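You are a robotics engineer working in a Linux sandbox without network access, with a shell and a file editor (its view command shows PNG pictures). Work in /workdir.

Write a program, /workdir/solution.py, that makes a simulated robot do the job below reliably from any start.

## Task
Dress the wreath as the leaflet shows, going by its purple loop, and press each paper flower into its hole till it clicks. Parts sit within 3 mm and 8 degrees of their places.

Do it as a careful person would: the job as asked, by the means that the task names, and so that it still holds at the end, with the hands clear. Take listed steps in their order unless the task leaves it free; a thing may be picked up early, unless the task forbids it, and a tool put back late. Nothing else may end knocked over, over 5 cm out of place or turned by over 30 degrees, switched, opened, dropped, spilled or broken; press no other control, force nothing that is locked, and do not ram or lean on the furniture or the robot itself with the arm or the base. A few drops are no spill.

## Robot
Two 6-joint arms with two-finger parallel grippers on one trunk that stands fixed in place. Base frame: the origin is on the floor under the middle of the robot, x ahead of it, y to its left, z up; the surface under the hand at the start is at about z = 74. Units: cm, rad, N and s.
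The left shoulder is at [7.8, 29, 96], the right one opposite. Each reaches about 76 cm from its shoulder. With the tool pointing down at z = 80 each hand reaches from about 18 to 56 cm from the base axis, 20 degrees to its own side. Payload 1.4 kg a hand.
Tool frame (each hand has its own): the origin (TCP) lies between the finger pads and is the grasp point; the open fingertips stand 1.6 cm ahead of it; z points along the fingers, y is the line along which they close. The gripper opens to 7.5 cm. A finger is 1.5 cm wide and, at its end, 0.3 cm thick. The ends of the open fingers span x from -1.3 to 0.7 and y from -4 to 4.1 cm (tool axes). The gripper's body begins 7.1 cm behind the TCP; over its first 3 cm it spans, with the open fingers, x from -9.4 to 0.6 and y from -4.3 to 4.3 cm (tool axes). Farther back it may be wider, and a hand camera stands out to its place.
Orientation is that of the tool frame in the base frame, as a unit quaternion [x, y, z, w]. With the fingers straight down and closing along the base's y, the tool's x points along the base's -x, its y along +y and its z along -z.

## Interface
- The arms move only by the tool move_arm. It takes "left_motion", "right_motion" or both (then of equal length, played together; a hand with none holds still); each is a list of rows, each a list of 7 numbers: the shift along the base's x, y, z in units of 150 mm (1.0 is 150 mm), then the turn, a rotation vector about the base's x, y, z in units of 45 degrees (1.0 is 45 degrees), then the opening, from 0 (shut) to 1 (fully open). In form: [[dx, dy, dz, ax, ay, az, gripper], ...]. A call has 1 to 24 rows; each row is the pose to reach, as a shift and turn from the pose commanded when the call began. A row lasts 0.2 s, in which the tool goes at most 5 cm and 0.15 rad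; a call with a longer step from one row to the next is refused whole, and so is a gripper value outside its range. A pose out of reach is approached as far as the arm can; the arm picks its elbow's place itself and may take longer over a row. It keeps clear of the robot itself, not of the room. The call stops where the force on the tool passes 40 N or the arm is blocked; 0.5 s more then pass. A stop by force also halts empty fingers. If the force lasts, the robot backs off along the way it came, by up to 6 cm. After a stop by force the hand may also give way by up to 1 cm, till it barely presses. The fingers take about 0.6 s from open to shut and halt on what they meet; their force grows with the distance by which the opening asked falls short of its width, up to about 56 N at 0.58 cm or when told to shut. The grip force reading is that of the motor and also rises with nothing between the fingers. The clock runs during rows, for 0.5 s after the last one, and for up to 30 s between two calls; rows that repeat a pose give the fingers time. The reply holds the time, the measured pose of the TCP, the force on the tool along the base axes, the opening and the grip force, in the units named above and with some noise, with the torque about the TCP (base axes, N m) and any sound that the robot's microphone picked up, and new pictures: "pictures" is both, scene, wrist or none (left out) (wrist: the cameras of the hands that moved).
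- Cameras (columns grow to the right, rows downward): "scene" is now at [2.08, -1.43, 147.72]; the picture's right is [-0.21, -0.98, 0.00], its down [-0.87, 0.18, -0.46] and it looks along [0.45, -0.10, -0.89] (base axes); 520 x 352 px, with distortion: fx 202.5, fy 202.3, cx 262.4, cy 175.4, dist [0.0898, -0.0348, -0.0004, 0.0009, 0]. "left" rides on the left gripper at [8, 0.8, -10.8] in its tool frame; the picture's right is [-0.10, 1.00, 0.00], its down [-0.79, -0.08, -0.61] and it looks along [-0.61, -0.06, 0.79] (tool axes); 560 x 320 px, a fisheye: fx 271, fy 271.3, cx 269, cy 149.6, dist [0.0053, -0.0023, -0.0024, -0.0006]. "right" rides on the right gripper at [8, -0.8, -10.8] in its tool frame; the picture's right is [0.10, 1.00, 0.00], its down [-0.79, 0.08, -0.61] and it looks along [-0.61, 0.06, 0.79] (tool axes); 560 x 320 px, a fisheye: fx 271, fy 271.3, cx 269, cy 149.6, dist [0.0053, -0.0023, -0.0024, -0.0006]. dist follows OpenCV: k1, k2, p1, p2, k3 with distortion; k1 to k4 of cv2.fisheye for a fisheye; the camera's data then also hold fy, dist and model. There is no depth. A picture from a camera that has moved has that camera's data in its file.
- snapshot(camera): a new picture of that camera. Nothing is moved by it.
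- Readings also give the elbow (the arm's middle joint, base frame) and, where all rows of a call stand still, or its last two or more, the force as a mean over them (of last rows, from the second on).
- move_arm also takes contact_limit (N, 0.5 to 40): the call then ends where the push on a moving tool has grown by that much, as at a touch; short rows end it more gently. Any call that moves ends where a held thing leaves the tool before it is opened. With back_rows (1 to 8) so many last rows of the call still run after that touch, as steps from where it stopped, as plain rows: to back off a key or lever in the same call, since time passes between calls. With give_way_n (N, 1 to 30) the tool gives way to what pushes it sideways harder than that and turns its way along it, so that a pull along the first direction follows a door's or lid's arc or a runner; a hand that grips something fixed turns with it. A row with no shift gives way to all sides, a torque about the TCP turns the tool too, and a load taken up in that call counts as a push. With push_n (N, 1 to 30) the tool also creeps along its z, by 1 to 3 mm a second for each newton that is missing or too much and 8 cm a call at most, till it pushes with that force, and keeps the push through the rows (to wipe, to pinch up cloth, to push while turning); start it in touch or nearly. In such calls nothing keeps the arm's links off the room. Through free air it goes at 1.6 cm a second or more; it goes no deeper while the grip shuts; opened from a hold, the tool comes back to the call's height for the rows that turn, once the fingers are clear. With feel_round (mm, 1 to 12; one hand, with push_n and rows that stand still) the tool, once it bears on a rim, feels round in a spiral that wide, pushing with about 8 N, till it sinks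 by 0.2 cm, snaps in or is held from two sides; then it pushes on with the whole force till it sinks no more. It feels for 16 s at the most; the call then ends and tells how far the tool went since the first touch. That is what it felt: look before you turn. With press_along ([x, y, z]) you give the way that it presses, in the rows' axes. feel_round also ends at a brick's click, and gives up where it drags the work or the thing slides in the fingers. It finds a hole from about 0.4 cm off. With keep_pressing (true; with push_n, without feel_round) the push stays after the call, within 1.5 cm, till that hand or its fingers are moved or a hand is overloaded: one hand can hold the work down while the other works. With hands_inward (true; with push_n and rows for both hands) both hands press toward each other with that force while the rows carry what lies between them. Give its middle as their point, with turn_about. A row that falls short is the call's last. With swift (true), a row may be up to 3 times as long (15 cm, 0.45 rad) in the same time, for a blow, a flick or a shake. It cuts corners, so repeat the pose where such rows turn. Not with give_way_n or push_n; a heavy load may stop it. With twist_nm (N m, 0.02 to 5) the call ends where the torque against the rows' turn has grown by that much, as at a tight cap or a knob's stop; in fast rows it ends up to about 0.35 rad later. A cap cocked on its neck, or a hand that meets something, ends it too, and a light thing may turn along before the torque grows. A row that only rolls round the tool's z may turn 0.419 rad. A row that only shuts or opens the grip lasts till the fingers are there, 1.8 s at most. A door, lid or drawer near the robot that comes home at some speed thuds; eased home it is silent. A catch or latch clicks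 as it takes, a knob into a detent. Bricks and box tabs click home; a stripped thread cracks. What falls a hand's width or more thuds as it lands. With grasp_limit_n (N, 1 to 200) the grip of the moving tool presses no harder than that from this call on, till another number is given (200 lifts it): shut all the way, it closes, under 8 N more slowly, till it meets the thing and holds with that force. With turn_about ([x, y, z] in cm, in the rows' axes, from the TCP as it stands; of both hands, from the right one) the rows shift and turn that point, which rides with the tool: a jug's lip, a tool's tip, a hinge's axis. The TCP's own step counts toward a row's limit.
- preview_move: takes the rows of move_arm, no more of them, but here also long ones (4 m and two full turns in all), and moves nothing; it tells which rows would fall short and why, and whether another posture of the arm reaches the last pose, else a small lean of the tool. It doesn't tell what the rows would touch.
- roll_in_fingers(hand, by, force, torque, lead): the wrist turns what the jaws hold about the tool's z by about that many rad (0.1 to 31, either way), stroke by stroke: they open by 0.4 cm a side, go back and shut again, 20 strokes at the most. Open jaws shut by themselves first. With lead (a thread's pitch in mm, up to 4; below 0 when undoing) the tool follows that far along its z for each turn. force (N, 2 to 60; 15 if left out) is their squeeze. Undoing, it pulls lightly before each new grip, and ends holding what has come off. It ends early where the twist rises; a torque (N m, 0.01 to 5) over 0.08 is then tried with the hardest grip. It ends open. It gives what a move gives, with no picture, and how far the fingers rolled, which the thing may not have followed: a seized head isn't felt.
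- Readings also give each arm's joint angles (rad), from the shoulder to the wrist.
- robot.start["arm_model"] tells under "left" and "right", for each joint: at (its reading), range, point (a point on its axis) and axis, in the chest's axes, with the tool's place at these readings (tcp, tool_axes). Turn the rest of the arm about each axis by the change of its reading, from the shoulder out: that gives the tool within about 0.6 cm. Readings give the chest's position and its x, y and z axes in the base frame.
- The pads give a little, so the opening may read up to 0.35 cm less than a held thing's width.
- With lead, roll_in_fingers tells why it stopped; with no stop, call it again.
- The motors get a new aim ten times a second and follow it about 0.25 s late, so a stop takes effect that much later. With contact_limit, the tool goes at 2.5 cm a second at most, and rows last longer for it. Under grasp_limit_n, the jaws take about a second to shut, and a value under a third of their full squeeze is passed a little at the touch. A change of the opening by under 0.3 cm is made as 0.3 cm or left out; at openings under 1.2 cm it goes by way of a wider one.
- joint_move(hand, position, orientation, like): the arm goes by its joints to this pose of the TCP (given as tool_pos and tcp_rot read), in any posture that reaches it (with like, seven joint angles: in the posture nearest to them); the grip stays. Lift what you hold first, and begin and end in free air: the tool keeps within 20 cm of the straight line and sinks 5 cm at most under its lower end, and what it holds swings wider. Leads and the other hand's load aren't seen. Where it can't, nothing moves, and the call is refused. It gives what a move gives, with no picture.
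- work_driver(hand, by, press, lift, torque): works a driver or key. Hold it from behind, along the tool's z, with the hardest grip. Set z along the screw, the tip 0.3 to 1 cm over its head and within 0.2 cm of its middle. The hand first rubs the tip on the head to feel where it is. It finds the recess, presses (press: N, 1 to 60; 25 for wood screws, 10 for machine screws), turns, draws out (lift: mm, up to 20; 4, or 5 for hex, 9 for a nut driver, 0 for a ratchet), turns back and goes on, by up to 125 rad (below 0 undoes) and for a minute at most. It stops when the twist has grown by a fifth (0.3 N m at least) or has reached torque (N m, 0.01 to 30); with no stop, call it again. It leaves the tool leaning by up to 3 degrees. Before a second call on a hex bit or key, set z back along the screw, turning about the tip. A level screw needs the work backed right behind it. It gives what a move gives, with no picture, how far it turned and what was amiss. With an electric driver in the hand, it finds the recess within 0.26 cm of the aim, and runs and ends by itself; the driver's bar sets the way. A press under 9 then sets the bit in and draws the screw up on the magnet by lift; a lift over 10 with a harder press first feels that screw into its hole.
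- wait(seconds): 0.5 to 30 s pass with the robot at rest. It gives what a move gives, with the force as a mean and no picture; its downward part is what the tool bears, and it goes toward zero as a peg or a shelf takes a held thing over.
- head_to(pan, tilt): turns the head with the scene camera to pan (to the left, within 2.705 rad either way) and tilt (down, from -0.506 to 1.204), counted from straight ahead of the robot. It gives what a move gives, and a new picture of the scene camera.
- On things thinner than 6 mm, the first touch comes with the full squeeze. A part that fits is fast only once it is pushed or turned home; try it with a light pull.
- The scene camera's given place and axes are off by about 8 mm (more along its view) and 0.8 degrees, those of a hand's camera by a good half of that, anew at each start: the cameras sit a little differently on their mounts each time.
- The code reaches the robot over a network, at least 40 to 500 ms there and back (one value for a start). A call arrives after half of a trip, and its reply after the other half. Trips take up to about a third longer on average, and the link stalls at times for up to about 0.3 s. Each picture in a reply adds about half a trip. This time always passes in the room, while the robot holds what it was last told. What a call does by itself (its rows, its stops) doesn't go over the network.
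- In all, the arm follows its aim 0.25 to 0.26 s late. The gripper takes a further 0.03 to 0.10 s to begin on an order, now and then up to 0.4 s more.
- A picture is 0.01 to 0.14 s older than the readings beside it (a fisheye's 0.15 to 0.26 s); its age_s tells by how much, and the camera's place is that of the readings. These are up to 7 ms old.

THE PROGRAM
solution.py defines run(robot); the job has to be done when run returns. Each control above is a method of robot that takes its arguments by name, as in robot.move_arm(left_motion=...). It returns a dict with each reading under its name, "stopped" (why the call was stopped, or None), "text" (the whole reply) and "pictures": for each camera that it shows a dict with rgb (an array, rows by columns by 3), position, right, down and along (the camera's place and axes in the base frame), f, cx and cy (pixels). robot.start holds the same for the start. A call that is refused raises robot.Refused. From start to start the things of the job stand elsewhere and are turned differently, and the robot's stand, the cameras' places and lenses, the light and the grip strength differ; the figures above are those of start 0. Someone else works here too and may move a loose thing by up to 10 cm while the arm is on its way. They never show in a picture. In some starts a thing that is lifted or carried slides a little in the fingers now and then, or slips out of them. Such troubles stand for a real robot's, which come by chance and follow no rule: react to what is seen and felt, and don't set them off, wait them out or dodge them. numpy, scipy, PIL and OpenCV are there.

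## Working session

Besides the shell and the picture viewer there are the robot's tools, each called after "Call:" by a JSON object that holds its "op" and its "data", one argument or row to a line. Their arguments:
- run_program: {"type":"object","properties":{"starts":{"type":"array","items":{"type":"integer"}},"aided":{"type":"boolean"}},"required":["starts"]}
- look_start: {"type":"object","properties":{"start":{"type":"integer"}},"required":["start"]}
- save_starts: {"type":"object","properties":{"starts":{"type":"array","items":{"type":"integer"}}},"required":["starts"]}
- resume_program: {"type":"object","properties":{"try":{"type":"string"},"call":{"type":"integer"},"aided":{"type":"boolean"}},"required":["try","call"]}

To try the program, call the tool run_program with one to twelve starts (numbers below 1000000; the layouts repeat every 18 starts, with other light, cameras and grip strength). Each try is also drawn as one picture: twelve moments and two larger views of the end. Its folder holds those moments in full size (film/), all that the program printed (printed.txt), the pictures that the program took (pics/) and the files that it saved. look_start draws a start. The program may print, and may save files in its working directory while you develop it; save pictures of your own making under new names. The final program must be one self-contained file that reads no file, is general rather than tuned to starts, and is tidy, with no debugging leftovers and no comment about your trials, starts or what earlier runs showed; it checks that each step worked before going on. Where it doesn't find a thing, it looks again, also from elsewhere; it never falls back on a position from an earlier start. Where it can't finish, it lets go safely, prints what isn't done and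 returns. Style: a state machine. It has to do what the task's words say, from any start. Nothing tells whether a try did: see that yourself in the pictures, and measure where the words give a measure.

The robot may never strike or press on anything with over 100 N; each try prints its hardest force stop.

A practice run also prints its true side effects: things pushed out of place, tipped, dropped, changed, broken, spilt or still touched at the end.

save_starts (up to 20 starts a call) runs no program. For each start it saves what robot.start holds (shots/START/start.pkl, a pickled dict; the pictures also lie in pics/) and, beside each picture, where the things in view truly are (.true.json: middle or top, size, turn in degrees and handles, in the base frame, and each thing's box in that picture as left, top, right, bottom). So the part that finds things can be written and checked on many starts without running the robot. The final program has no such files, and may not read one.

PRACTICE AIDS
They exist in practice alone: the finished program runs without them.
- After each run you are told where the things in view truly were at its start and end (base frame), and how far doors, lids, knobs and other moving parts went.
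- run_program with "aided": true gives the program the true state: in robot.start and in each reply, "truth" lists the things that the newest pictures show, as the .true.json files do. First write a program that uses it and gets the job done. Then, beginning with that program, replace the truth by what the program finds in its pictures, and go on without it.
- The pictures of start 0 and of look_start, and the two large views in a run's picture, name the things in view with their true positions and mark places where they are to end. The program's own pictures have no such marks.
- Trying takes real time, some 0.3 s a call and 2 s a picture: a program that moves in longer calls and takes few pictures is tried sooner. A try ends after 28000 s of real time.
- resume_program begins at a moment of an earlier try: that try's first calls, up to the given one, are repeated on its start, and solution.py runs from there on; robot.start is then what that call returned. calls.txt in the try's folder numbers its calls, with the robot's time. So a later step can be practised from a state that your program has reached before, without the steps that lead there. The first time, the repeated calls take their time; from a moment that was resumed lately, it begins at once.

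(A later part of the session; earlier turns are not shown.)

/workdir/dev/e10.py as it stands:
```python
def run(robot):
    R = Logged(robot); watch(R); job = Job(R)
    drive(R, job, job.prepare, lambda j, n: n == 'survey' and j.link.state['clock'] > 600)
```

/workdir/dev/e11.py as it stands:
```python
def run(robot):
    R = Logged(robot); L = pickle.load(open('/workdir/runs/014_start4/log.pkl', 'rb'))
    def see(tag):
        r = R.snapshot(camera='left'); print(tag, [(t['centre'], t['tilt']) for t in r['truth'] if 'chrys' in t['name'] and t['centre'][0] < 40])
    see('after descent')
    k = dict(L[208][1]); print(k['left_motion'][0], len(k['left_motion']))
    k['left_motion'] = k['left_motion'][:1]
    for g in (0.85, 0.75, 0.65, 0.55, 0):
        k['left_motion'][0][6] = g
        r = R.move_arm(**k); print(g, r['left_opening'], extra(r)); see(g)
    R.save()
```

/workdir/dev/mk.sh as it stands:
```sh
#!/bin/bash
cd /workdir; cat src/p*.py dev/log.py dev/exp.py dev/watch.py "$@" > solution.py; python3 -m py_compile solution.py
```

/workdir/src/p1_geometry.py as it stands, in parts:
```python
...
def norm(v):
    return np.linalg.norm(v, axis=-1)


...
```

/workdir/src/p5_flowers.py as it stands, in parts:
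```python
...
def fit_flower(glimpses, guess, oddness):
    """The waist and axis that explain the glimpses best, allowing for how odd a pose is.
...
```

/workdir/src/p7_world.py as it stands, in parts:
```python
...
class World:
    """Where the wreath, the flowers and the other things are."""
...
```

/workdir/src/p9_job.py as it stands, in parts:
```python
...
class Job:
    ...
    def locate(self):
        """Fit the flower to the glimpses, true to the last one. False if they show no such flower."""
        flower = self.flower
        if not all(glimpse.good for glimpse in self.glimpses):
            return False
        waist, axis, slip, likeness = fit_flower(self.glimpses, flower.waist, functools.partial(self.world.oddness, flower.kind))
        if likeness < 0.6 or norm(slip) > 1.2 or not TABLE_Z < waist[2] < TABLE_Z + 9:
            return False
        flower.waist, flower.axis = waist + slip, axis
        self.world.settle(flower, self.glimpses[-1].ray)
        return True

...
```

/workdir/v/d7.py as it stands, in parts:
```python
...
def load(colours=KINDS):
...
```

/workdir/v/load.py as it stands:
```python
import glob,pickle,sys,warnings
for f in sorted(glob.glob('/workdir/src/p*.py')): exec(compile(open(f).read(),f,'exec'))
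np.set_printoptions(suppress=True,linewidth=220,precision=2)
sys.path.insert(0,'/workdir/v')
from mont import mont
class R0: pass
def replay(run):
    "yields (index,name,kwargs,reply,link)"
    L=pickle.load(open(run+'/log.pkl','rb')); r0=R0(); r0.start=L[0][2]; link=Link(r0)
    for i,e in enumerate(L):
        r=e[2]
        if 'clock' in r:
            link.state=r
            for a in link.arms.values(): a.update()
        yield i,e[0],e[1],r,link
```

```bash
cd /workdir; cat dev/log.py dev/exp.py dev/watch.py; cat v/sum.py; cat v/s6.py; cat v/s5.py
```

```text
# ---------------------------------------------------------------- DEV
import pickle, traceback, time
np.set_printoptions(suppress=True, linewidth=220, precision=2)
class Logged:
    def __init__(s, robot):
        s._r = robot; s.start = robot.start; s.Refused = robot.Refused; s.log = [('start', {}, robot.start)]; s.notes = []
        s.truth = robot.start.get('truth', [])
    def __getattr__(s, name):
        f = getattr(s._r, name)
        def call(**k):
            try: r = f(**k)
            except s.Refused as e:
                s.note('REFUSED', name, e); raise
            s.log.append((name, k, r))
            if r.get('truth'): s.truth = r['truth']
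            return r
        return call
    def note(s, *a):
        s.notes.append(f'{len(s.log)-1}: ' + ' '.join(str(np.round(x, 2)) if isinstance(x, (float, np.ndarray)) else str(x) for x in a))
    def save(s):
        pickle.dump(s.log, open('log.pkl', 'wb')); open('notes.txt', 'w').write('\n'.join(s.notes) + '\n')
def extra(r):
    return [l for l in r['text'].split('\n') if l and not l.startswith(('left_', 'right_', 'chest', 'head pan', 'clock', 'pictures', 'stops so far', 'stopped in', 'left joints allow', 'right joints allow'))]
def true_ring(W):
    a = np.radians(W['yaw'] + 90); return np.array([W['centre'][0] - .9 * np.cos(a), W['centre'][1] - .9 * np.sin(a), a])
def calibrate_truth(link, R, side):
    arm = link.arms[side]
    W = [t for t in R.start['truth'] if 'leafy' in t['name']][0]; ring = true_ring(W)
    c = np.r_[ring[:2], RING_TOP]; rng = np.random.default_rng(0); n = 3000
    Rt = stance(bearing(c - arm.chain.base) + rng.uniform(-1.5, 1.5, n), rng.uniform(-.4, .7, n)) @ rot(2, rng.uniform(-.7, .7, n))
    look = unit(arm.mount[1] @ [0, -.25, 1]); p = c - apply(Rt, arm.mount[0] + look * rng.uniform(22, 36, n)[:, None])
    a = arm.solve(p, Rt); cam = p + Rt @ arm.mount[0]
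    ok = (arm.chain.room(a) > .15) & (p[:, 2] > 87) & (cam[:, 2] > 88) & (p[:, 0] < ring[0] + 8) & ((Rt @ look)[:, 2] < -.6) & (cam[:, 0] > 18)
    a = a[ok]; ch = [a[np.argmin(norm(a - a.mean(0)))]]
    for _ in range(6): ch.append(a[np.argmax(norm((a[:, None] - np.array(ch)) * [2, 2, 2, 1, 1, .7]).min(1))])
    ch.sort(key=lambda a: a[5]); sights = []; views = []
    for a in ch:
        hop(arm, a, rest=4); v = arm.look(); views.append(v); m = number_eyelets(v, ring[2])
        if m: sights.append((v, *m))
    got, q = fit_arm(arm, sights, find_fingertips(views))
    ring = true_ring(near(R, c, 'leafy'))
    arm.errors[13:15] += ring[:2] - got[:2]
    R.note('calib', side, len(sights), 'q', float(q), 'ring off', (got - ring) * [1, 1, 57.3], np.degrees(arm.errors[:6]), arm.errors[6:9], arm.errors[13:])
    R.note('ERRORS', side, arm.errors.tolist())
    return ring
def hop(arm, a, rest=0):
    for lift in (0, .15, .3, .45):
        mid = (arm.angles + a) / 2 - [0, lift, lift / 2, -1.5 * lift, 0, 0]
        p, M = arm.chain.forward(np.vstack([np.linspace(arm.angles, mid, 9), np.linspace(mid, a, 9)]))
        z = np.minimum(p[:, 2], (p + M @ arm.mount[0])[:, 2])
        if z.min() > min(85, z[0] - .3, z[-1] - .3): break
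    if lift: arm.go(mid)
    return arm.go(a, rest)
def park(link, side):
    arm = link.arms[side]; hop(arm, np.array([1.25 * arm.sense, -.1, 1.5, 1.5, 0, 0]))
def state(link, R, side, tag=''):
    arm = link.arms[side]; p, M = arm.pose(); r = link.state
    R.note(tag, 'p', p, 'lean', float(np.degrees(np.arccos(-M[2, 2]))), 'lag', ((arm.angles - arm.command) * 1000).round().astype(int), 'F', r[side + '_wrist_force'], 'o', r[side + '_opening'], r[side + '_gripper_force'], r['stopped'] or '', extra(r) or '')
def near(R, p, name='head'):
    T = [t for t in R.truth if name in t['name']]
    if not T: return None
    return min(T, key=lambda t: norm(np.array(t['centre']) - p))
def tell(R, p):
    t = near(R, p); W = near(R, p, 'leafy')
    if t: R.note('   truth', t['name'][:5], t['centre'], 'tilt', t['tilt'], 'foot', t['foot_top_z'][0], 'wreath', W and W['centre'][:2], W and W['yaw'])
    return t
def restore(R, run, call):
    "link as it was after that call of an earlier try"
    L = pickle.load(open(f'/workdir/runs/{run}/log.pkl', 'rb')); now = R.start; R.start = L[0][2]; link = Link(R); R.start = now
    cmd = {s: link.arms[s].chain.forward(link.arms[s].angles) for s in SIDES}
    for name, k, r in L[1:call + 1]:
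        if 'clock' in r:
            link.state = r
            for a in link.arms.values(): a.update()
        if name == 'joint_move': cmd[k['hand']] = np.array(k['position']), Rotation.from_quat(k['orientation']).as_matrix()
        for s in SIDES:
            if s + '_motion' in k:
                m = np.array(k[s + '_motion'][-1]); cmd[s] = cmd[s][0] + 15 * m[:3], turn(m[3:6] * np.pi / 4) @ cmd[s][1]; link.arms[s].grip = m[6]
    for s in SIDES: link.arms[s].command = link.arms[s].chain.inverse(*cmd[s])
    for l in open(f'/workdir/runs/{run}/notes.txt'):
        if 'ERRORS' in l: link.arms[l.split()[2]].errors = np.array(eval(l[l.index('['):]))
    R.note('restored', list(now.keys())[-6:], link.state['clock'], now.get('clock'))
    return link


import io, copy, zlib
class _Pick(pickle.Pickler):
    def persistent_id(s, o):
        if isinstance(o, Logged): return 'robot'
        if isinstance(o, type) and o.__name__ in ('Job', 'Link', 'Arm', 'Chain', 'World', 'Flower', 'Glimpse', 'Grasp', 'Kind', 'View'): return o.__name__
def freeze(job):
    b = io.BytesIO(); st = job.link.state; job.link.state = {k: v for k, v in st.items() if k != 'pictures'}
    _Pick(b).dump(job); job.link.state = st
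    return zlib.compress(b.getvalue(), 1)
def thaw(data, R):
    class U(pickle.Unpickler):
        def persistent_load(s, n): return R if n == 'robot' else globals()[n]
    return U(io.BytesIO(zlib.decompress(data))).load()
def hook(owner, name):
    def deco(f):
        old = owner[name] if isinstance(owner, dict) else getattr(owner, name)
        new = lambda *a, **k: f(old, *a, **k)
        new.__name__ = name
        if isinstance(owner, dict): owner[name] = new
        else: setattr(owner, name, new)
    return deco
deg = lambda x: int(round(float(np.degrees(x))))
def fl(f):
    return f'{f.colour} {f.waist.round(1)} ' + ('?' if f.axis is None else f't{deg(np.arccos(np.clip(f.axis[2], -1, 1)))} az{deg(bearing(f.axis))}') + f' tries {f.tries}'
def hd(h): return f'waist {h.waist.round(2)} slant {deg(slant_of(h.axis))} skew {deg(np.arcsin(h.axis[1]))} tip {h.tip.round(2)}'
def tr(R, p):
    t = near(R, p)
    return 'truth none' if not t else f"truth {t['name'][:5]} {t['centre']} t{t['tilt']}"
def watch(R):
    R.views = []
    G = globals()
    @hook(Job, 'locate')
    def _(old, s):
        ok = old(s); f = s.flower
        c = f.waist if f.axis is None else f.tip + f.kind.height / 2 * f.axis
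        R.note('   locate', ok, len(s.glimpses), fl(f), 'centre', c.round(1), tr(R, c)); return ok
    @hook(G, 'fit_flower')
    def _(old, *a):
        r = old(*a); R.note('   fit t', deg(np.arccos(r[1][2])), r[0], 'slip', r[2], 'like', float(r[3])); return r
    @hook(G, 'plan_grasp')
    def _(old, w, arm, f, *a, **k):
        g = old(w, arm, f, *a, **k); ax = f.axis @ g.R; c, r = balls(arm, arm.solve(g.p, g.R), g.p, g.R, g.opening); gap = w.distance(c) - r
        R.note('   grasp', arm.side, 'cost', float(g.cost), 'head/lean/side', [deg(x) for x in g.numbers[:3]], g.numbers[3:], 'slant', deg(slant_of(ax)), 'skew', deg(np.arcsin(ax[1])), 'gap', float(gap.min()), gap.argmin()); return g
    @hook(G, 'plan_lay_down')
    def _(old, w, arm, h, *a):
        r = old(w, arm, h, *a); R.note('   lay', float(r[0]), r[1] + r[2] @ h.waist, 'tilt', deg(np.arccos((r[2] @ h.axis)[2])), 'az', deg(bearing(r[2] @ h.axis))); return r
    @hook(G, 'see_hold')
    def _(old, v, h):
        r = old(v, h); n = r[0] if isinstance(r, tuple) else r; p, M = v.arm.pose(); c = p + M @ (n.tip + n.kind.height / 2 * n.axis)
        R.note('   hold', hd(h), '->', hd(n), 'o', v.arm.opening, 'tilt', deg(np.arccos((M @ n.axis)[2])), c.round(1), tr(R, c)); return r
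    @hook(G, 'locate_peg')
    def _(old, v, tip, axis, *a):
        r = old(v, tip, axis, *a); R.peg = (r[0] - landmarks(v, tip, axis)).ravel().round(1), round(float(r[1]), 2); return r
    @hook(G, 'see_peg')
    def _(old, v, h, **k):
        r = old(v, h, **k); R.views.append((len(R.log) - 1, 'peg', h.moved(np.zeros(6)), r and r.moved(np.zeros(6))))
        if not k or not r: p, M = v.arm.pose(); R.note('   peg', *R.peg, r and hd(r), r and f'tilt {deg(np.arccos((M @ r.axis)[2]))}', tr(R, p)[-4:])
        return r
    @hook(G, 'see_contact')
    def _(old, v, h, hole):
        r = old(v, h, hole); p, M = v.arm.pose(); F = rot(2, bearing(hole - v.position)); R.views.append((len(R.log) - 1, 'contact', h.moved(np.zeros(6)), hole)); t = near(R, p)
        R.note('   contact', 'IN' if r[2] else 'out', 'spot', np.array(r[:2]), 'believed', (p + M @ h.tip - hole) @ F, 'level', float(hole[2] - RING_TOP), 'true z', t and round(t['centre'][2] - t['size'][2] / 2 - RING_TOP, 2), tr(R, p)[-4:]); return r
    @hook(Job, 'threaded')
    def _(old, s):
        r = old(s); p, M = s.arm.pose(); t = near(R, p)
        R.note('   threaded', bool(r), s.tip() - s.mouth, 'tilt', deg(np.arccos((M @ s.hold.axis)[2])), hd(s.hold), 'true z', t and round(t['centre'][2] - t['size'][2] / 2 - RING_TOP, 2), tr(R, p)[-4:]); return r
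    @hook(Arm, 'reach')
    def _(old, s, p, M):
        out = []; f = s.follow
        def follow(*a, **k): r = f(*a, **k); out.append((p - s.pose()[0]) @ M); return r
        s.follow = follow; r = old(s, p, M); del s.follow; R.note('   reach', *out); return r
    @hook(Arm, 'press')
    def _(old, s, point, forces, **k):
        r = old(s, point, forces, **k); f = max(forces)
        if f:
            F = s.reading('wrist_force'); s.look(); p, M = s.pose(); t = near(R, p)
            R.note('   pressed', float(f), 'lever', (s.jacobian(point)[2, 3:]).round(1), 'o', s.opening, 'true z', t and round(t['centre'][2] - t['size'][2] / 2 - RING_TOP, 2), tr(R, p)[-4:])
        return r
    @hook(G, 'fit_arm')
    def _(old, arm, sights, *a):
        r = old(arm, sights, *a); R.note('   calib', arm.side, len(sights), r[0], float(r[1]), np.degrees(arm.errors[:6]), arm.errors[6:9], arm.errors[13:]); return r
    @hook(World, 'note_eyelets')
    def _(old, s, v, k):
        b = s.ring; r = old(s, v, k); W = near(R, np.zeros(3), 'leafy')
        R.note('   eyelets', None if r is None else r - s.holes[k], 'ring', s.ring, 'moved', s.ring - b, 'true', W and true_ring(W)); return r
    @hook(Arm, 'land')
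    def _(old, s, *a, **k):
        n = len(R.log); r = old(s, *a, **k); 
        if len(R.log) - n > 5: R.note('   land', len(R.log) - n, (r[3:5] * 1000).round(1))
        return r
    @hook(Link, 'call')
    def _(old, s, control, **k):
        r = old(s, control, **k); e = extra(r) if 'clock' in r else []
        if e or r.get('stopped'): R.note('   !!', control, r.get('stopped') or '', e)
        return r
def drive(R, job, state, until=None):
    R.frozen = []; t0 = time.process_time()
    try:
        for _ in range(600):
            name = state.__name__; R.frozen.append((len(R.log) - 1, name, freeze(job)))
            R.note(name.upper(), 'clock', job.link.state['clock'], job.arm.side, fl(job.flower) if job.flower else '', 'hole', job.hole, 'cpu', round(time.process_time() - t0))
            state = state(); w = job.world
            if name == 'prepare': R.note('   pattern', w.pattern == "yellow pink white red blue yellow white pink yellow red pink yellow white blue red".split(), 'ring', w.ring, 'shift', job.scene_shift, 'boxes', w.boxes)
            if name == 'survey':
                R.note('   seated', len(w.seated), 'missing', w.missing(), 'ring', w.ring, 'boards', np.array(w.boards).ravel())
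                T = [t for t in R.truth if 'head' in t['name']]; W = near(R, np.zeros(3), 'leafy')
                if W:
                    H = hole_places(true_ring(W))
                    for f in w.flowers:
                        if norm((np.array(near(R, f.waist)['centre']) - f.waist)[:2]) > 3: R.note('   ghost', fl(f))
                    for k in w.seated:
                        t = near(R, H[k])
                        if norm((np.array(t['centre']) - H[k])[:2]) > .35 or t['tilt'] > 6 or abs(t['centre'][2] - t['size'][2] / 2 - RING_TOP + PEG) > .2: R.note('   BAD SEAT', k, H[k], t)
            if state is None or (until and until(job, name)): break
        job.finish()
    except Exception: R.note(traceback.format_exc()); print(traceback.format_exc())
    finally:
        R.note('END seated', len(job.world.seated), 'clock', job.link.state['clock']); R.save(); pickle.dump([(i, n, *[x.__dict__ if isinstance(x, Flower) else x for x in a]) for i, n, *a in R.views], open('views.pkl', 'wb')); pickle.dump(R.frozen, open('frozen.pkl', 'wb'))
def resume(R, run, call):
    i, name, data = [f for f in pickle.load(open(f'/workdir/runs/{run}/frozen.pkl', 'rb')) if f[0] == call][0]
    job = thaw(data, R); return job, getattr(job, name)
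# compact story of a run: python3 v/sum.py 014_start1 [from to]
import sys,re
for name in sys.argv[1].split(','):
    a,b=(int(sys.argv[2]),int(sys.argv[3])) if len(sys.argv)>3 else (0,99999); out=''
    for l in open(f'/workdir/runs/{name}/notes.txt'):
        m=re.match(r'(\d+): +(.*)',l)
        if not m:
            if 'Error' in l or 'File' in l: out+='\n'+l.strip()
            continue
        i,t=int(m[1]),re.sub(' +',' ',m[2]); w=t.split()
        if not a<=i<=b: continue
        k=w[0]
        if k=='INSPECT': out+=f'\n{i} I {w[3][0]} {w[4]}'
        elif k=='SWEEP': out+=f'\n{i} SWEEP'
        elif k=='locate':
            if w[1]=='False': out+=' NOFIT'
            elif w[2]=='2': out+=' '+re.search(r' t\d+',t)[0].strip()+'/'+w[-1]+'@'+','.join(str(round(float(x))) for x in re.search(r'\[([^]]*)\]',t)[1].split()[:2])
        elif k=='TAKE': out+=f' T{g}'
        elif k=='grasp': g=w[1][0]+w[3] if 'g' not in dir() or last!='grasp' or float(w[3])<float(g[1:]) else g
        elif k=='CARRY': out+=' C'
        elif k=='hold': out+='('+','.join(re.findall(r'(?:slant|skew) (-?\d+)',t)[-2:])+')'
        elif k=='THREAD': out+=f' TH{w[-3]}'
        elif k=='contact': out+=' '+('+' if w[1]=='IN' else '-')+re.search(r'true z (\S+)',t)[1]
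        elif k=='threaded': out+=' ok' if w[1]=='True' else ' NOT'
        elif k=='pressed': out+=f' P{w[1][:2]}:'+re.search(r'true z (\S+)',t)[1]+w[-1]
        elif k=='LAY_DOWN': out+=' LAY'
        elif k=='FIND_WREATH': out+=' FINDW'
        elif k=='!!': out+=' !'+('snap' if 'snap' in t else 'body' if "robot's body" in t else 'blocked' if 'blocked' in t else 'FORCE' if 'passed its limit' in t else 'LEFT' if 'left the tool' in t else t[3:90])
        elif k=='seated' and t.split('boards')[1].count('.')!=6: out+=f' boards{t.split("boards")[1].count(".")//3}'
        elif k in('ghost','BAD','REFUSED'): out+=' '+t[:50]
        elif k=='END': out+='\n'+t
        elif k=='pattern' and w[1]!='True': out+=' WRONG PATTERN'
        last=k
    print('==',name,out)
# ideal executor: planner only
exec(open("/workdir/v/s5.py").read().split("\nif __name__")[0])
rng=np.random.default_rng(1)
def sim(s):
    link,w,T=make(s); arms=list(link.arms.values()); sv=SV.get(s)
    v=scene(s); w.boards=[b+np.r_[sv['true'][:2]-sv['ring'][:2],0] for b in sv['boards']]
    if len(w.boards)>1 and norm(w.boards[0][:2]-w.boards[1][:2])<24: w.boards=w.boards[:1]
    w.table=np.minimum.reduce([PLAN[...,0]-max(w.ring[0]-22,20),63-np.abs(PLAN[...,1]-w.ring[1]),w.ring[0]+45-PLAN[...,0]]).clip(0).astype(np.float32)
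    roses=['red','white']*4
    for t in T:
        if 'head' not in t['name']: continue
        col={'peon':'pink','hydr':'blue','chry':'yellow'}.get(t['name'][:4]) or roses.pop(); c=np.array(t['centre']); k=KINDS[col]
        best=None
        for _ in range(30):
            ax=direction(np.radians(t['tilt']),rng.uniform(0,6.3)); f=Flower(col,c+(k.waist-t['size'][2]/2)*ax,ax)
            g=min(w.distance(lifted(f.waist[None,:2],76.1))[0]-k.width/2+.3,w.distance(lifted(f.tip[None,:2],75))[0]-.3)
            if best is None or g>best[0]: best=(g,f)
            if g>0: break
        w.flowers.append(best[1])
    n=0;out=[];relays=0;last=None
    while w.flowers and n<45:
        n+=1
        R_=lambda P:np.array([norm((P-a.chain.base)[...,:2]) for a in arms])
        def delay(f):
            h=R_(w.holes[w.free_holes(f.colour)]); r=h[:,h.min(0).argmax()]; return .2*R_(f.waist)[r.argmin()]-r.min()+15*f.tries-20*(f is last)
        f=min(w.flowers,key=delay); ol={a:insertion_costs(w,a,f.colour) for a in arms}; t0=time.time()
        G={a:plan_grasp(w,a,f,ol) for a in arms}; a=min(G,key=lambda a:G[a].cost); g=G[a]; t1=time.time()
        tilt=np.degrees(np.arccos(f.axis[2])); hold=Flower(f.colour,(f.waist-g.p)@g.R*[1,0,1],f.axis@g.R)
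        c,r=balls(a,a.solve(g.p,g.R),g.p,g.R,g.opening); gap=(w.distance(c)-r)
        d=f'{f.colour[:3]} {f.waist[:2].round()} t{tilt:.0f} {a.side[0]} cost {g.cost:.1f} lean {np.degrees(g.numbers[1]):.0f} side {np.degrees(g.numbers[2]):.0f} sl {np.degrees(slant_of(hold.axis)):.0f} skew {np.degrees(np.arcsin(hold.axis[1])):.0f} d{g.numbers[5]:.1f} gap {gap.min():.2f}@{gap.argmin()}'
        if g.cost>HOPELESS+4*f.tries: f.tries+=1; last=None; out.append((9,d+' POSTPONED')); continue
        w.flowers.remove(f); cost,k,h=plan_insertion(w,a,hold)
        if cost<detour_cost(ol,f.kind,slant_of(hold.axis))+1.5: w.seated.add(k); out.append((g.cost,d+f' -> hole {k} {cost:.1f}'))
        else:
            c,p,R=plan_lay_down(w,a,hold,ol); last=Flower(f.colour,p+R@hold.waist,R@hold.axis,f.tries+.5); tl=np.degrees(np.arccos(last.axis[2])); w.settle(last,-UP); w.flowers.append(last); relays+=1
            out.append((g.cost,d+f' -> lay {last.waist.round()} t{tl:.0f} cost {c:.1f} ({t1-t0:.1f}s {time.time()-t1:.1f}s)'))
    print('==',s,w.ring,'seated',len(w.seated),'relays',relays,'steps',n)
    for c,d in out:
        if c>float(sys.argv[1]): print('  ',d)
for s in map(int,sys.argv[2:]): sim(s)
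exec(open('/workdir/v/s1.py').read().split("if __name__")[0])
import time
exec(open('/workdir/dev/exp.py').read())
PAT="yellow pink white red blue yellow white pink yellow red pink yellow white blue red".split()
SV=pickle.load(open('/workdir/v/survey.pkl','rb'))
def make(s):
    r=R0(); r.start=pickle.load(open(f'/workdir/shots/{s}/start.pkl','rb')); link=Link(r); w=World(); T=truth(s)
    w.ring=true_ring([t for t in T if 'leafy' in t['name']][0]); w.pattern=PAT
    w.boxes=[np.array([w.ring[0]+37,w.ring[1]-2,0,12,22,108])]
    return link,w,T
if __name__=='__main__':
  for s in (0,4,6,7,8,13):
    link,w,T=make(s); print(s,w.ring); t0=time.time()
    for case in ('empty','full'):
        for side,arm in link.arms.items():
            out=[]
            for k in range(15):
                w.seated=set(range(15))-{k} if case=='full' else set()
                w.free_holes=lambda c:[k]
                out.append(min(99,insertion_costs(w,arm,PAT[k]).min()))
            print(f'  {case:5} {side:5}',' '.join('%4.1f'%o for o in out))
    print(time.time()-t0)
```

```bash
cd /workdir; dev/mk.sh dev/e10.py && echo OK; (timeout 560 python3 v/s5.py > /tmp/s5.txt 2>&1 &) ; timeout 560 python3 v/s6.py 9 14 13 0 17 8 2>&1 | tail -60; cat /tmp/s5.txt
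```

```text
OK
== 14 [40.7  -3.62  0.02] seated 15 relays 8 steps 23
   red [ 20. -36.] t180 r cost 15.5 lean -26 side 3 sl 154 skew -3 d1.3 gap 0.13@10 -> lay [ 37. -34.  78.] t102 cost 6.7 (0.9s 2.4s)
   whi [28. 15.] t180 r cost 12.2 lean 49 side 0 sl -131 skew -0 d1.0 gap 0.22@18 -> lay [ 37. -34.  78.] t101 cost 7.1 (1.0s 2.4s)
== 13 [38.8  7.2  0. ] seated 15 relays 3 steps 22
   yel [25. 19.] t114 l cost 9.5 lean -30 side 1 sl 84 skew -1 d0.9 gap 0.22@18 -> lay [32. 30. 78.] t51 cost 2.4 (1.0s 2.1s)
   red [ 17. -10.] t63 l cost 28.7 lean -27 side 2 sl -88 skew -13 d1.3 gap 0.90@19 -> lay [34. 35. 78.] t63 cost 3.2 (0.9s 1.7s)
== 0 [ 38.2  -11.93   0.03] seated 15 relays 3 steps 18
   whi [ 19. -42.] t63 r cost 11.2 lean -19 side -6 sl -76 skew 24 d1.1 gap 0.34@9 -> lay [ 34. -44.  78.] t64 cost 0.8 (0.8s 2.0s)
   red [22. 21.] t102 l cost 13.0 lean -21 side -7 sl -124 skew -6 d1.2 gap 0.05@21 -> lay [39. 15. 78.] t101 cost 6.7 (0.8s 1.5s)
== 17 [ 42.6 -12.9   0. ] seated 15 relays 4 steps 19
   red [64.  5.] t63 l cost 10.2 lean 42 side 7 sl 103 skew -9 d0.8 gap 0.36@18 -> lay [34. 18. 78.] t64 cost 3.4 (0.7s 1.8s)
== 8 [48.2   5.38 -0.09] seated 15 relays 4 steps 32
   red [ 34. -37.] t180 r cost 12.0 lean 49 side -0 sl -131 skew 0 d1.0 gap 0.19@0 -> lay [ 41. -29.  78.] t101 cost 6.7 (0.7s 1.7s)
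   yel [75. 22.] t0 l cost 67.2 lean 44 side 1 sl 44 skew 1 d0.5 gap -7.20@35 -> hole 0 9.4
0 [ 38.2  -11.93   0.03]
  empty left   2.5  0.9  1.3  0.5  0.2  1.7  0.2  0.3  1.8  0.2  0.2  1.7  0.2  0.2  0.2
  empty right  1.7  0.2  0.2  0.3  0.4  2.0  0.5  0.6  1.9  0.3  0.2  1.7  0.2  0.2  0.2
  full  left   7.8  8.2 11.5  4.0  1.7  6.3  2.9  1.5  2.7  2.4  1.2  3.9  0.4  0.5  2.7
  full  right  4.4  0.8  0.6  1.7  3.0  5.5  0.9  2.5  6.5  3.3  1.9  5.6  1.2  2.0  1.3
2.7982876300811768
4 [43.83 -5.    1.61]
  empty left   1.7  0.2  0.2  0.2  0.4  2.4  0.4  0.2  1.7  0.2  0.2  1.7  0.2  0.2  0.2
  empty right  1.7  0.2  0.2  0.2  0.2  1.7  0.2  0.2  1.7  0.3  0.3  1.7  0.2  0.2  0.2
  full  left   2.3  0.5  1.6  4.2  3.5 14.5  3.8  1.9  3.2  2.8  1.2  2.7  1.3  1.1  1.5
  full  right  3.6  1.9  3.2  4.5  0.8  2.5  1.5  0.4  2.7  1.1  0.9  4.7  1.5  1.8  2.5
2.972130060195923
6 [50.7   1.87  0.03]
  empty left   2.5  1.3  0.5  0.4  0.2  1.7  0.2  0.2  1.7  0.2  0.2  1.7  0.2  0.2  0.4
  empty right  2.5  0.2  0.2  0.2  0.2  1.7  0.2  0.2  1.7  0.2  0.2  2.4  1.5  1.8  1.5
  full  left  10.3 10.5  5.8  3.0  1.0  2.7  2.2  0.6  2.9  0.6  0.5  3.9  0.5  1.0  4.6
  full  right  9.0  1.8  0.6  1.4  0.4  2.6  0.8  0.8  5.3  0.7  1.5  7.8  7.5 13.0 10.9
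2.531409502029419
7 [ 46.7  -17.96   0.07]
  empty left  28.3 39.7 39.9 38.0  9.2  4.4  0.4  0.2  1.7  0.2  0.2  1.7  0.2  1.5  3.9
  empty right  1.7  0.2  0.2  0.2  0.2  1.8  0.3  0.3  1.8  0.2  0.2  1.7  0.2  0.2  0.2
  full  left  45.9 51.9 55.5 48.2 16.0  8.2  3.4  0.6  2.8  0.9  0.7  4.1  0.4  2.2  8.1
  full  right  6.3  0.9  0.7  1.4  0.4  2.5  1.1  0.9  4.6  1.1  0.8  5.5  1.1  1.8  2.7
2.4939677715301514
8 [48.2   5.38 -0.09]
  empty left   1.7  0.2  0.2  0.2  0.2  1.7  0.2  0.2  1.7  0.2  0.2  1.7  0.2  0.2  0.2
  empty right  2.4  0.2  0.2  0.2  0.2  1.7  0.2  0.2  1.7  0.2  0.5  3.3  1.7  1.9  1.5
  full  left   9.3  2.7  3.7  2.9  0.7  2.7  2.1  0.7  3.0  0.6  0.5  4.0  0.5  0.8  4.0
  full  right  8.3  0.7  0.5  1.4  0.5  2.7  0.7  0.7  5.3  0.7  2.3 10.6 12.4 13.2  7.8
2.506375312805176
13 [38.8  7.2  0. ]
  empty left   1.7  0.2  0.2  0.2  0.2  1.7  0.3  0.5  1.9  0.4  0.3  1.7  0.2  0.2  0.2
  empty right  1.7  0.2  0.2  0.2  0.2  1.7  0.3  0.3  1.7  0.2  0.2  1.7  0.3  0.3  0.2
  full  left   3.0  2.0  1.9  2.6  1.7  6.1  3.2  1.9  2.9  2.8  2.4  4.0  0.5  0.7  1.8
  full  right  5.0  0.6  0.5  1.4  1.4  5.3  0.7  1.6  6.2  3.1  1.8  6.2  4.5  3.8  4.4
2.835481882095337
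```

```bash
cd /workdir; cat v/d7.py; echo -----; cat v/d8.py; echo ----; cat v/rr.py
```

```text
exec(open('/workdir/v/rr.py').read())
def load(colours=KINDS):
    C=[c for c in pickle.load(open('/workdir/v/insp.pkl','rb')) if c['colour'] in colours]
    for c in C:
        V=[]
        for d in c['views']:
            v=View.__new__(View); v.__dict__.update(d); v.rgb=v.rgb.astype(np.float32)/.8; v.clear=v.clear.astype(np.float32); V.append(v)
        c['views']=V; c['G']=[Glimpse(v,c['colour'],c['guess'] if k<2 else c['after']) for k,v in enumerate(V)]
        for v in V: v.__dict__.pop('tints')
    return C
if __name__=='__main__':
    for c in sorted(load(['yellow']),key=lambda c:c['truth'][0]['tilt']):
        t=c['truth'][1]; w,a,sl,like=fit_flower(c['G'][:2],c['guess']); k=KINDS[c['colour']]
        print(c['s'],c['idx'][0],'true',t['tilt'],t['centre'][2],t['size'][2],'fit',deg(np.arccos(a[2])),w[2].round(2),'views',[deg(np.arccos(-g.ray[2])) for g in c['G']],'calyx',[int(g.seen[1].sum()) for g in c['G']],'area',[int(g.seen[0].sum()) for g in c['G']],'like %.2f'%like)
-----
exec(open('/workdir/v/d7.py').read().split("if __name")[0])
def cover(self, points, swell=0):
    flat = self.range * ((points - self.eye) @ self.across.T) / ((points - self.eye) @ self.ray)[..., None]
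    outside = (self.SPOTS @ self.NORMALS - (flat @ self.NORMALS).max(-2, keepdims=True)).max(-1)
    return 0.5 - 0.5 * np.tanh((outside-swell) / 0.2)
def draw_(self, waist, axis, swell=0):
    tip = waist - self.kind.waist * axis
    bloom, calyx = cover(self,lathe(self.kind.bloom, tip, axis),swell),cover(self,lathe(CALYX_PROFILE, tip, axis))
    below = 0.5 + 0.5 * np.tanh(axis @ self.ray / 0.1)[..., None]
    return np.stack([bloom * (1 - calyx * below), calyx * (1 - bloom * (1 - below))], -2) * self.clear
def fit2(glimpses, guess, SW=.3, SL=.15):
    across = np.vstack([g.across for g in glimpses])
    sights = np.concatenate([g.across @ g.eye for g in glimpses])
    waist = np.linalg.solve(across.T @ across + 0.003 * np.eye(3), sights @ across + 0.003 * guess)
    slips = sights - across @ waist
    seen = np.array([g.seen for g in glimpses])
    def draw(waist, axis, swell, slips):
        return np.stack([draw_(g,waist + slip @ g.across, axis,swell) for g, slip in zip(glimpses, slips.reshape(-1, 2))], -3)
    def misses(x):
        return np.r_[(draw(x[:3], unit(x[3:6]), x[6],x[7:]) - seen).ravel(), (x[:3] - guess) / 3, 10 * (norm(x[3:6]) - 1), x[6]/SW,x[7:] / SL]
    count = np.arange(150)
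    axes = direction(np.arccos(1 - count / 74.5), 2.4 * count)
    costs = ((draw(waist, axes, 0,slips) - seen) ** 2).sum((1, 2, 3))
    first = axes[costs.argmin()]
    second = axes[np.argmin(costs + 1e6 * (axes @ first > 0.8))]
    fits = [least_squares(misses, np.r_[waist, axis, 0,slips], max_nfev=12, ftol=1e-3) for axis in (first, second, UP)]
    return [(f.cost,f.x[:3],unit(f.x[3:6]),f.x[6],f.x[7:]) for f in fits]
if __name__=='__main__':
    C=load(); out=[]
    for c in C:
        t=c['truth'][1]
        if norm(np.array(t['centre'])-c['truth'][0]['centre'])>.3: continue
        out.append(dict(s=c['s'],i=c['idx'][0],colour=c['colour'],t=t,boards=c['boards'],fits={k:fit2(c['G'][:2],c['guess'],*k) for k in((.003,.15),(.3,.1))}))
    pickle.dump(out,open('v/d8.pkl','wb'))
----
exec(open('/workdir/v/load.py').read())
for f in ('log','exp','watch'): exec(open(f'/workdir/dev/{f}.py').read())
class Run:
    def __init__(s,name):
        s.name=name; d='/workdir/runs/'+name; s.frozen=pickle.load(open(d+'/frozen.pkl','rb')); j=s.job(10**6); s.L=[]; s.meta={}
        s.arms=j.link.arms
        for i,n,k,r,link in replay(d):
            s.L.append((n,k,r)); s.meta[i]={sd:(a.angles.copy(),a.heading.copy(),a.opening) for sd,a in link.arms.items()}
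    def job(s,i): return thaw([f for f in s.frozen if f[0]<=i][-1][2],None)
    def view(s,i):
        (c,p),=s.L[i][2]['pictures'].items()
        if c=='scene': v=View(p); v.position+=s.job(i).scene_shift; return v
        a=s.arms[c]; a.angles,a.heading,o=s.meta[i][c]; a.link.state=dict(a.link.state); a.link.state[c+'_opening']=o
        return View(p,a)
    def truth(s,i): return s.L[i][2].get('truth',[])
def u8(x): return np.clip(x,0,255).astype(np.uint8)
def views(r):
    V=pickle.load(open(f'/workdir/runs/{r.name}/views.pkl','rb'))
    return [(i,n,*[Flower(**x) if isinstance(x,dict) else x for x in a]) for i,n,*a in V]
def nearest(r,i,p,name='head'):
    T=[t for t in r.truth(i) if name in t['name']]
    return min(T,key=lambda t:norm(np.array(t['centre'])-p)) if T else None
```

```bash
cd /workdir; cat > v/d9.py <<'EOF'
exec(open('/workdir/v/d7.py').read().split("if __name")[0])
C=load(); out=[]
for c in C:
    t=c['truth'][1]
    if norm(np.array(t['centre'])-c['truth'][0]['centre'])>.3: continue
    w=World(); w.ring=np.array([200,0,0.]); w.boards=c['boards']
    if not all(g.good for g in c['G']): print('notgood',c['s'],c['idx'],c['colour'],[g.good for g in c['G']]); continue
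    r=[fit_flower(c['G'][:n],c['guess'],functools.partial(w.oddness,KINDS[c['colour']])) for n in (2,len(c['G']))]
    out.append((r[0][3],r[1][3],c['s'],c['idx'][0],c['colour'],t['tilt'],deg(np.arccos(r[0][1][2])),deg(np.arccos(r[1][1][2]))))
out.sort()
for o in out[:14]: print(['%.2f'%x if isinstance(x,float) else x for x in o])
print(len(out),np.percentile([o[0] for o in out],[5,25,50]),np.percentile([o[1] for o in out],[0,5,25,50]))
print([o[2:] for o in out if abs(o[5]-o[7])>12])
EOF
timeout 560 python3 v/d9.py
```

```text
notgood 16/11 [300, 302, 305] yellow [np.True_, np.True_, np.False_]
['0.82', '0.83', '14/3', 225, 'yellow', 180, 175, 176]
['0.85', '0.84', '14/2', 72, 'pink', 0, 4, 3]
['0.85', '0.85', '16/12', 93, 'red', 180, 179, 179]
['0.86', '0.85', '14/3', 238, 'yellow', 180, 172, 176]
['0.86', '0.85', '16/13', 165, 'pink', 0, 7, 5]
['0.86', '0.86', '14/3', 256, 'yellow', 180, 171, 172]
['0.86', '0.86', '14/7', 127, 'yellow', 180, 173, 174]
['0.87', '0.86', '16/12', 140, 'yellow', 180, 174, 175]
['0.87', '0.84', '14/3', 268, 'yellow', 180, 171, 177]
['0.88', '0.88', '16/5', 115, 'yellow', 180, 174, 176]
['0.88', '0.88', '16/13', 235, 'pink', 0, 4, 3]
['0.89', '0.88', '14/13', 54, 'yellow', 114, 108, 107]
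['0.90', '0.88', '16/8', 109, 'red', 101, 99, 99]
['0.90', '0.89', '16/5', 183, 'pink', 0, 3, 3]
159 [0.87 0.94 1.  ] [0.09 0.86 0.93 0.98]
[('16/12', 79, 'yellow', 0, 1, 35), ('14/13', 294, 'white', 100, 87, 85)]
```

```bash
cd /workdir; sed -i 's/likeness < 0.6/likeness < 0.7/' src/p9_job.py; sed 's/> 600/> 2500/' dev/e10.py > dev/e11.py; dev/mk.sh dev/e11.py && echo OK; rm -rf /tmp/src_019; cp -r src /tmp/src_019; df -h /workdir | tail -1; du -sh runs
```

```text
OK
/dev/vda        252G  4.7G   77G   6% /
2.7G	runs
```

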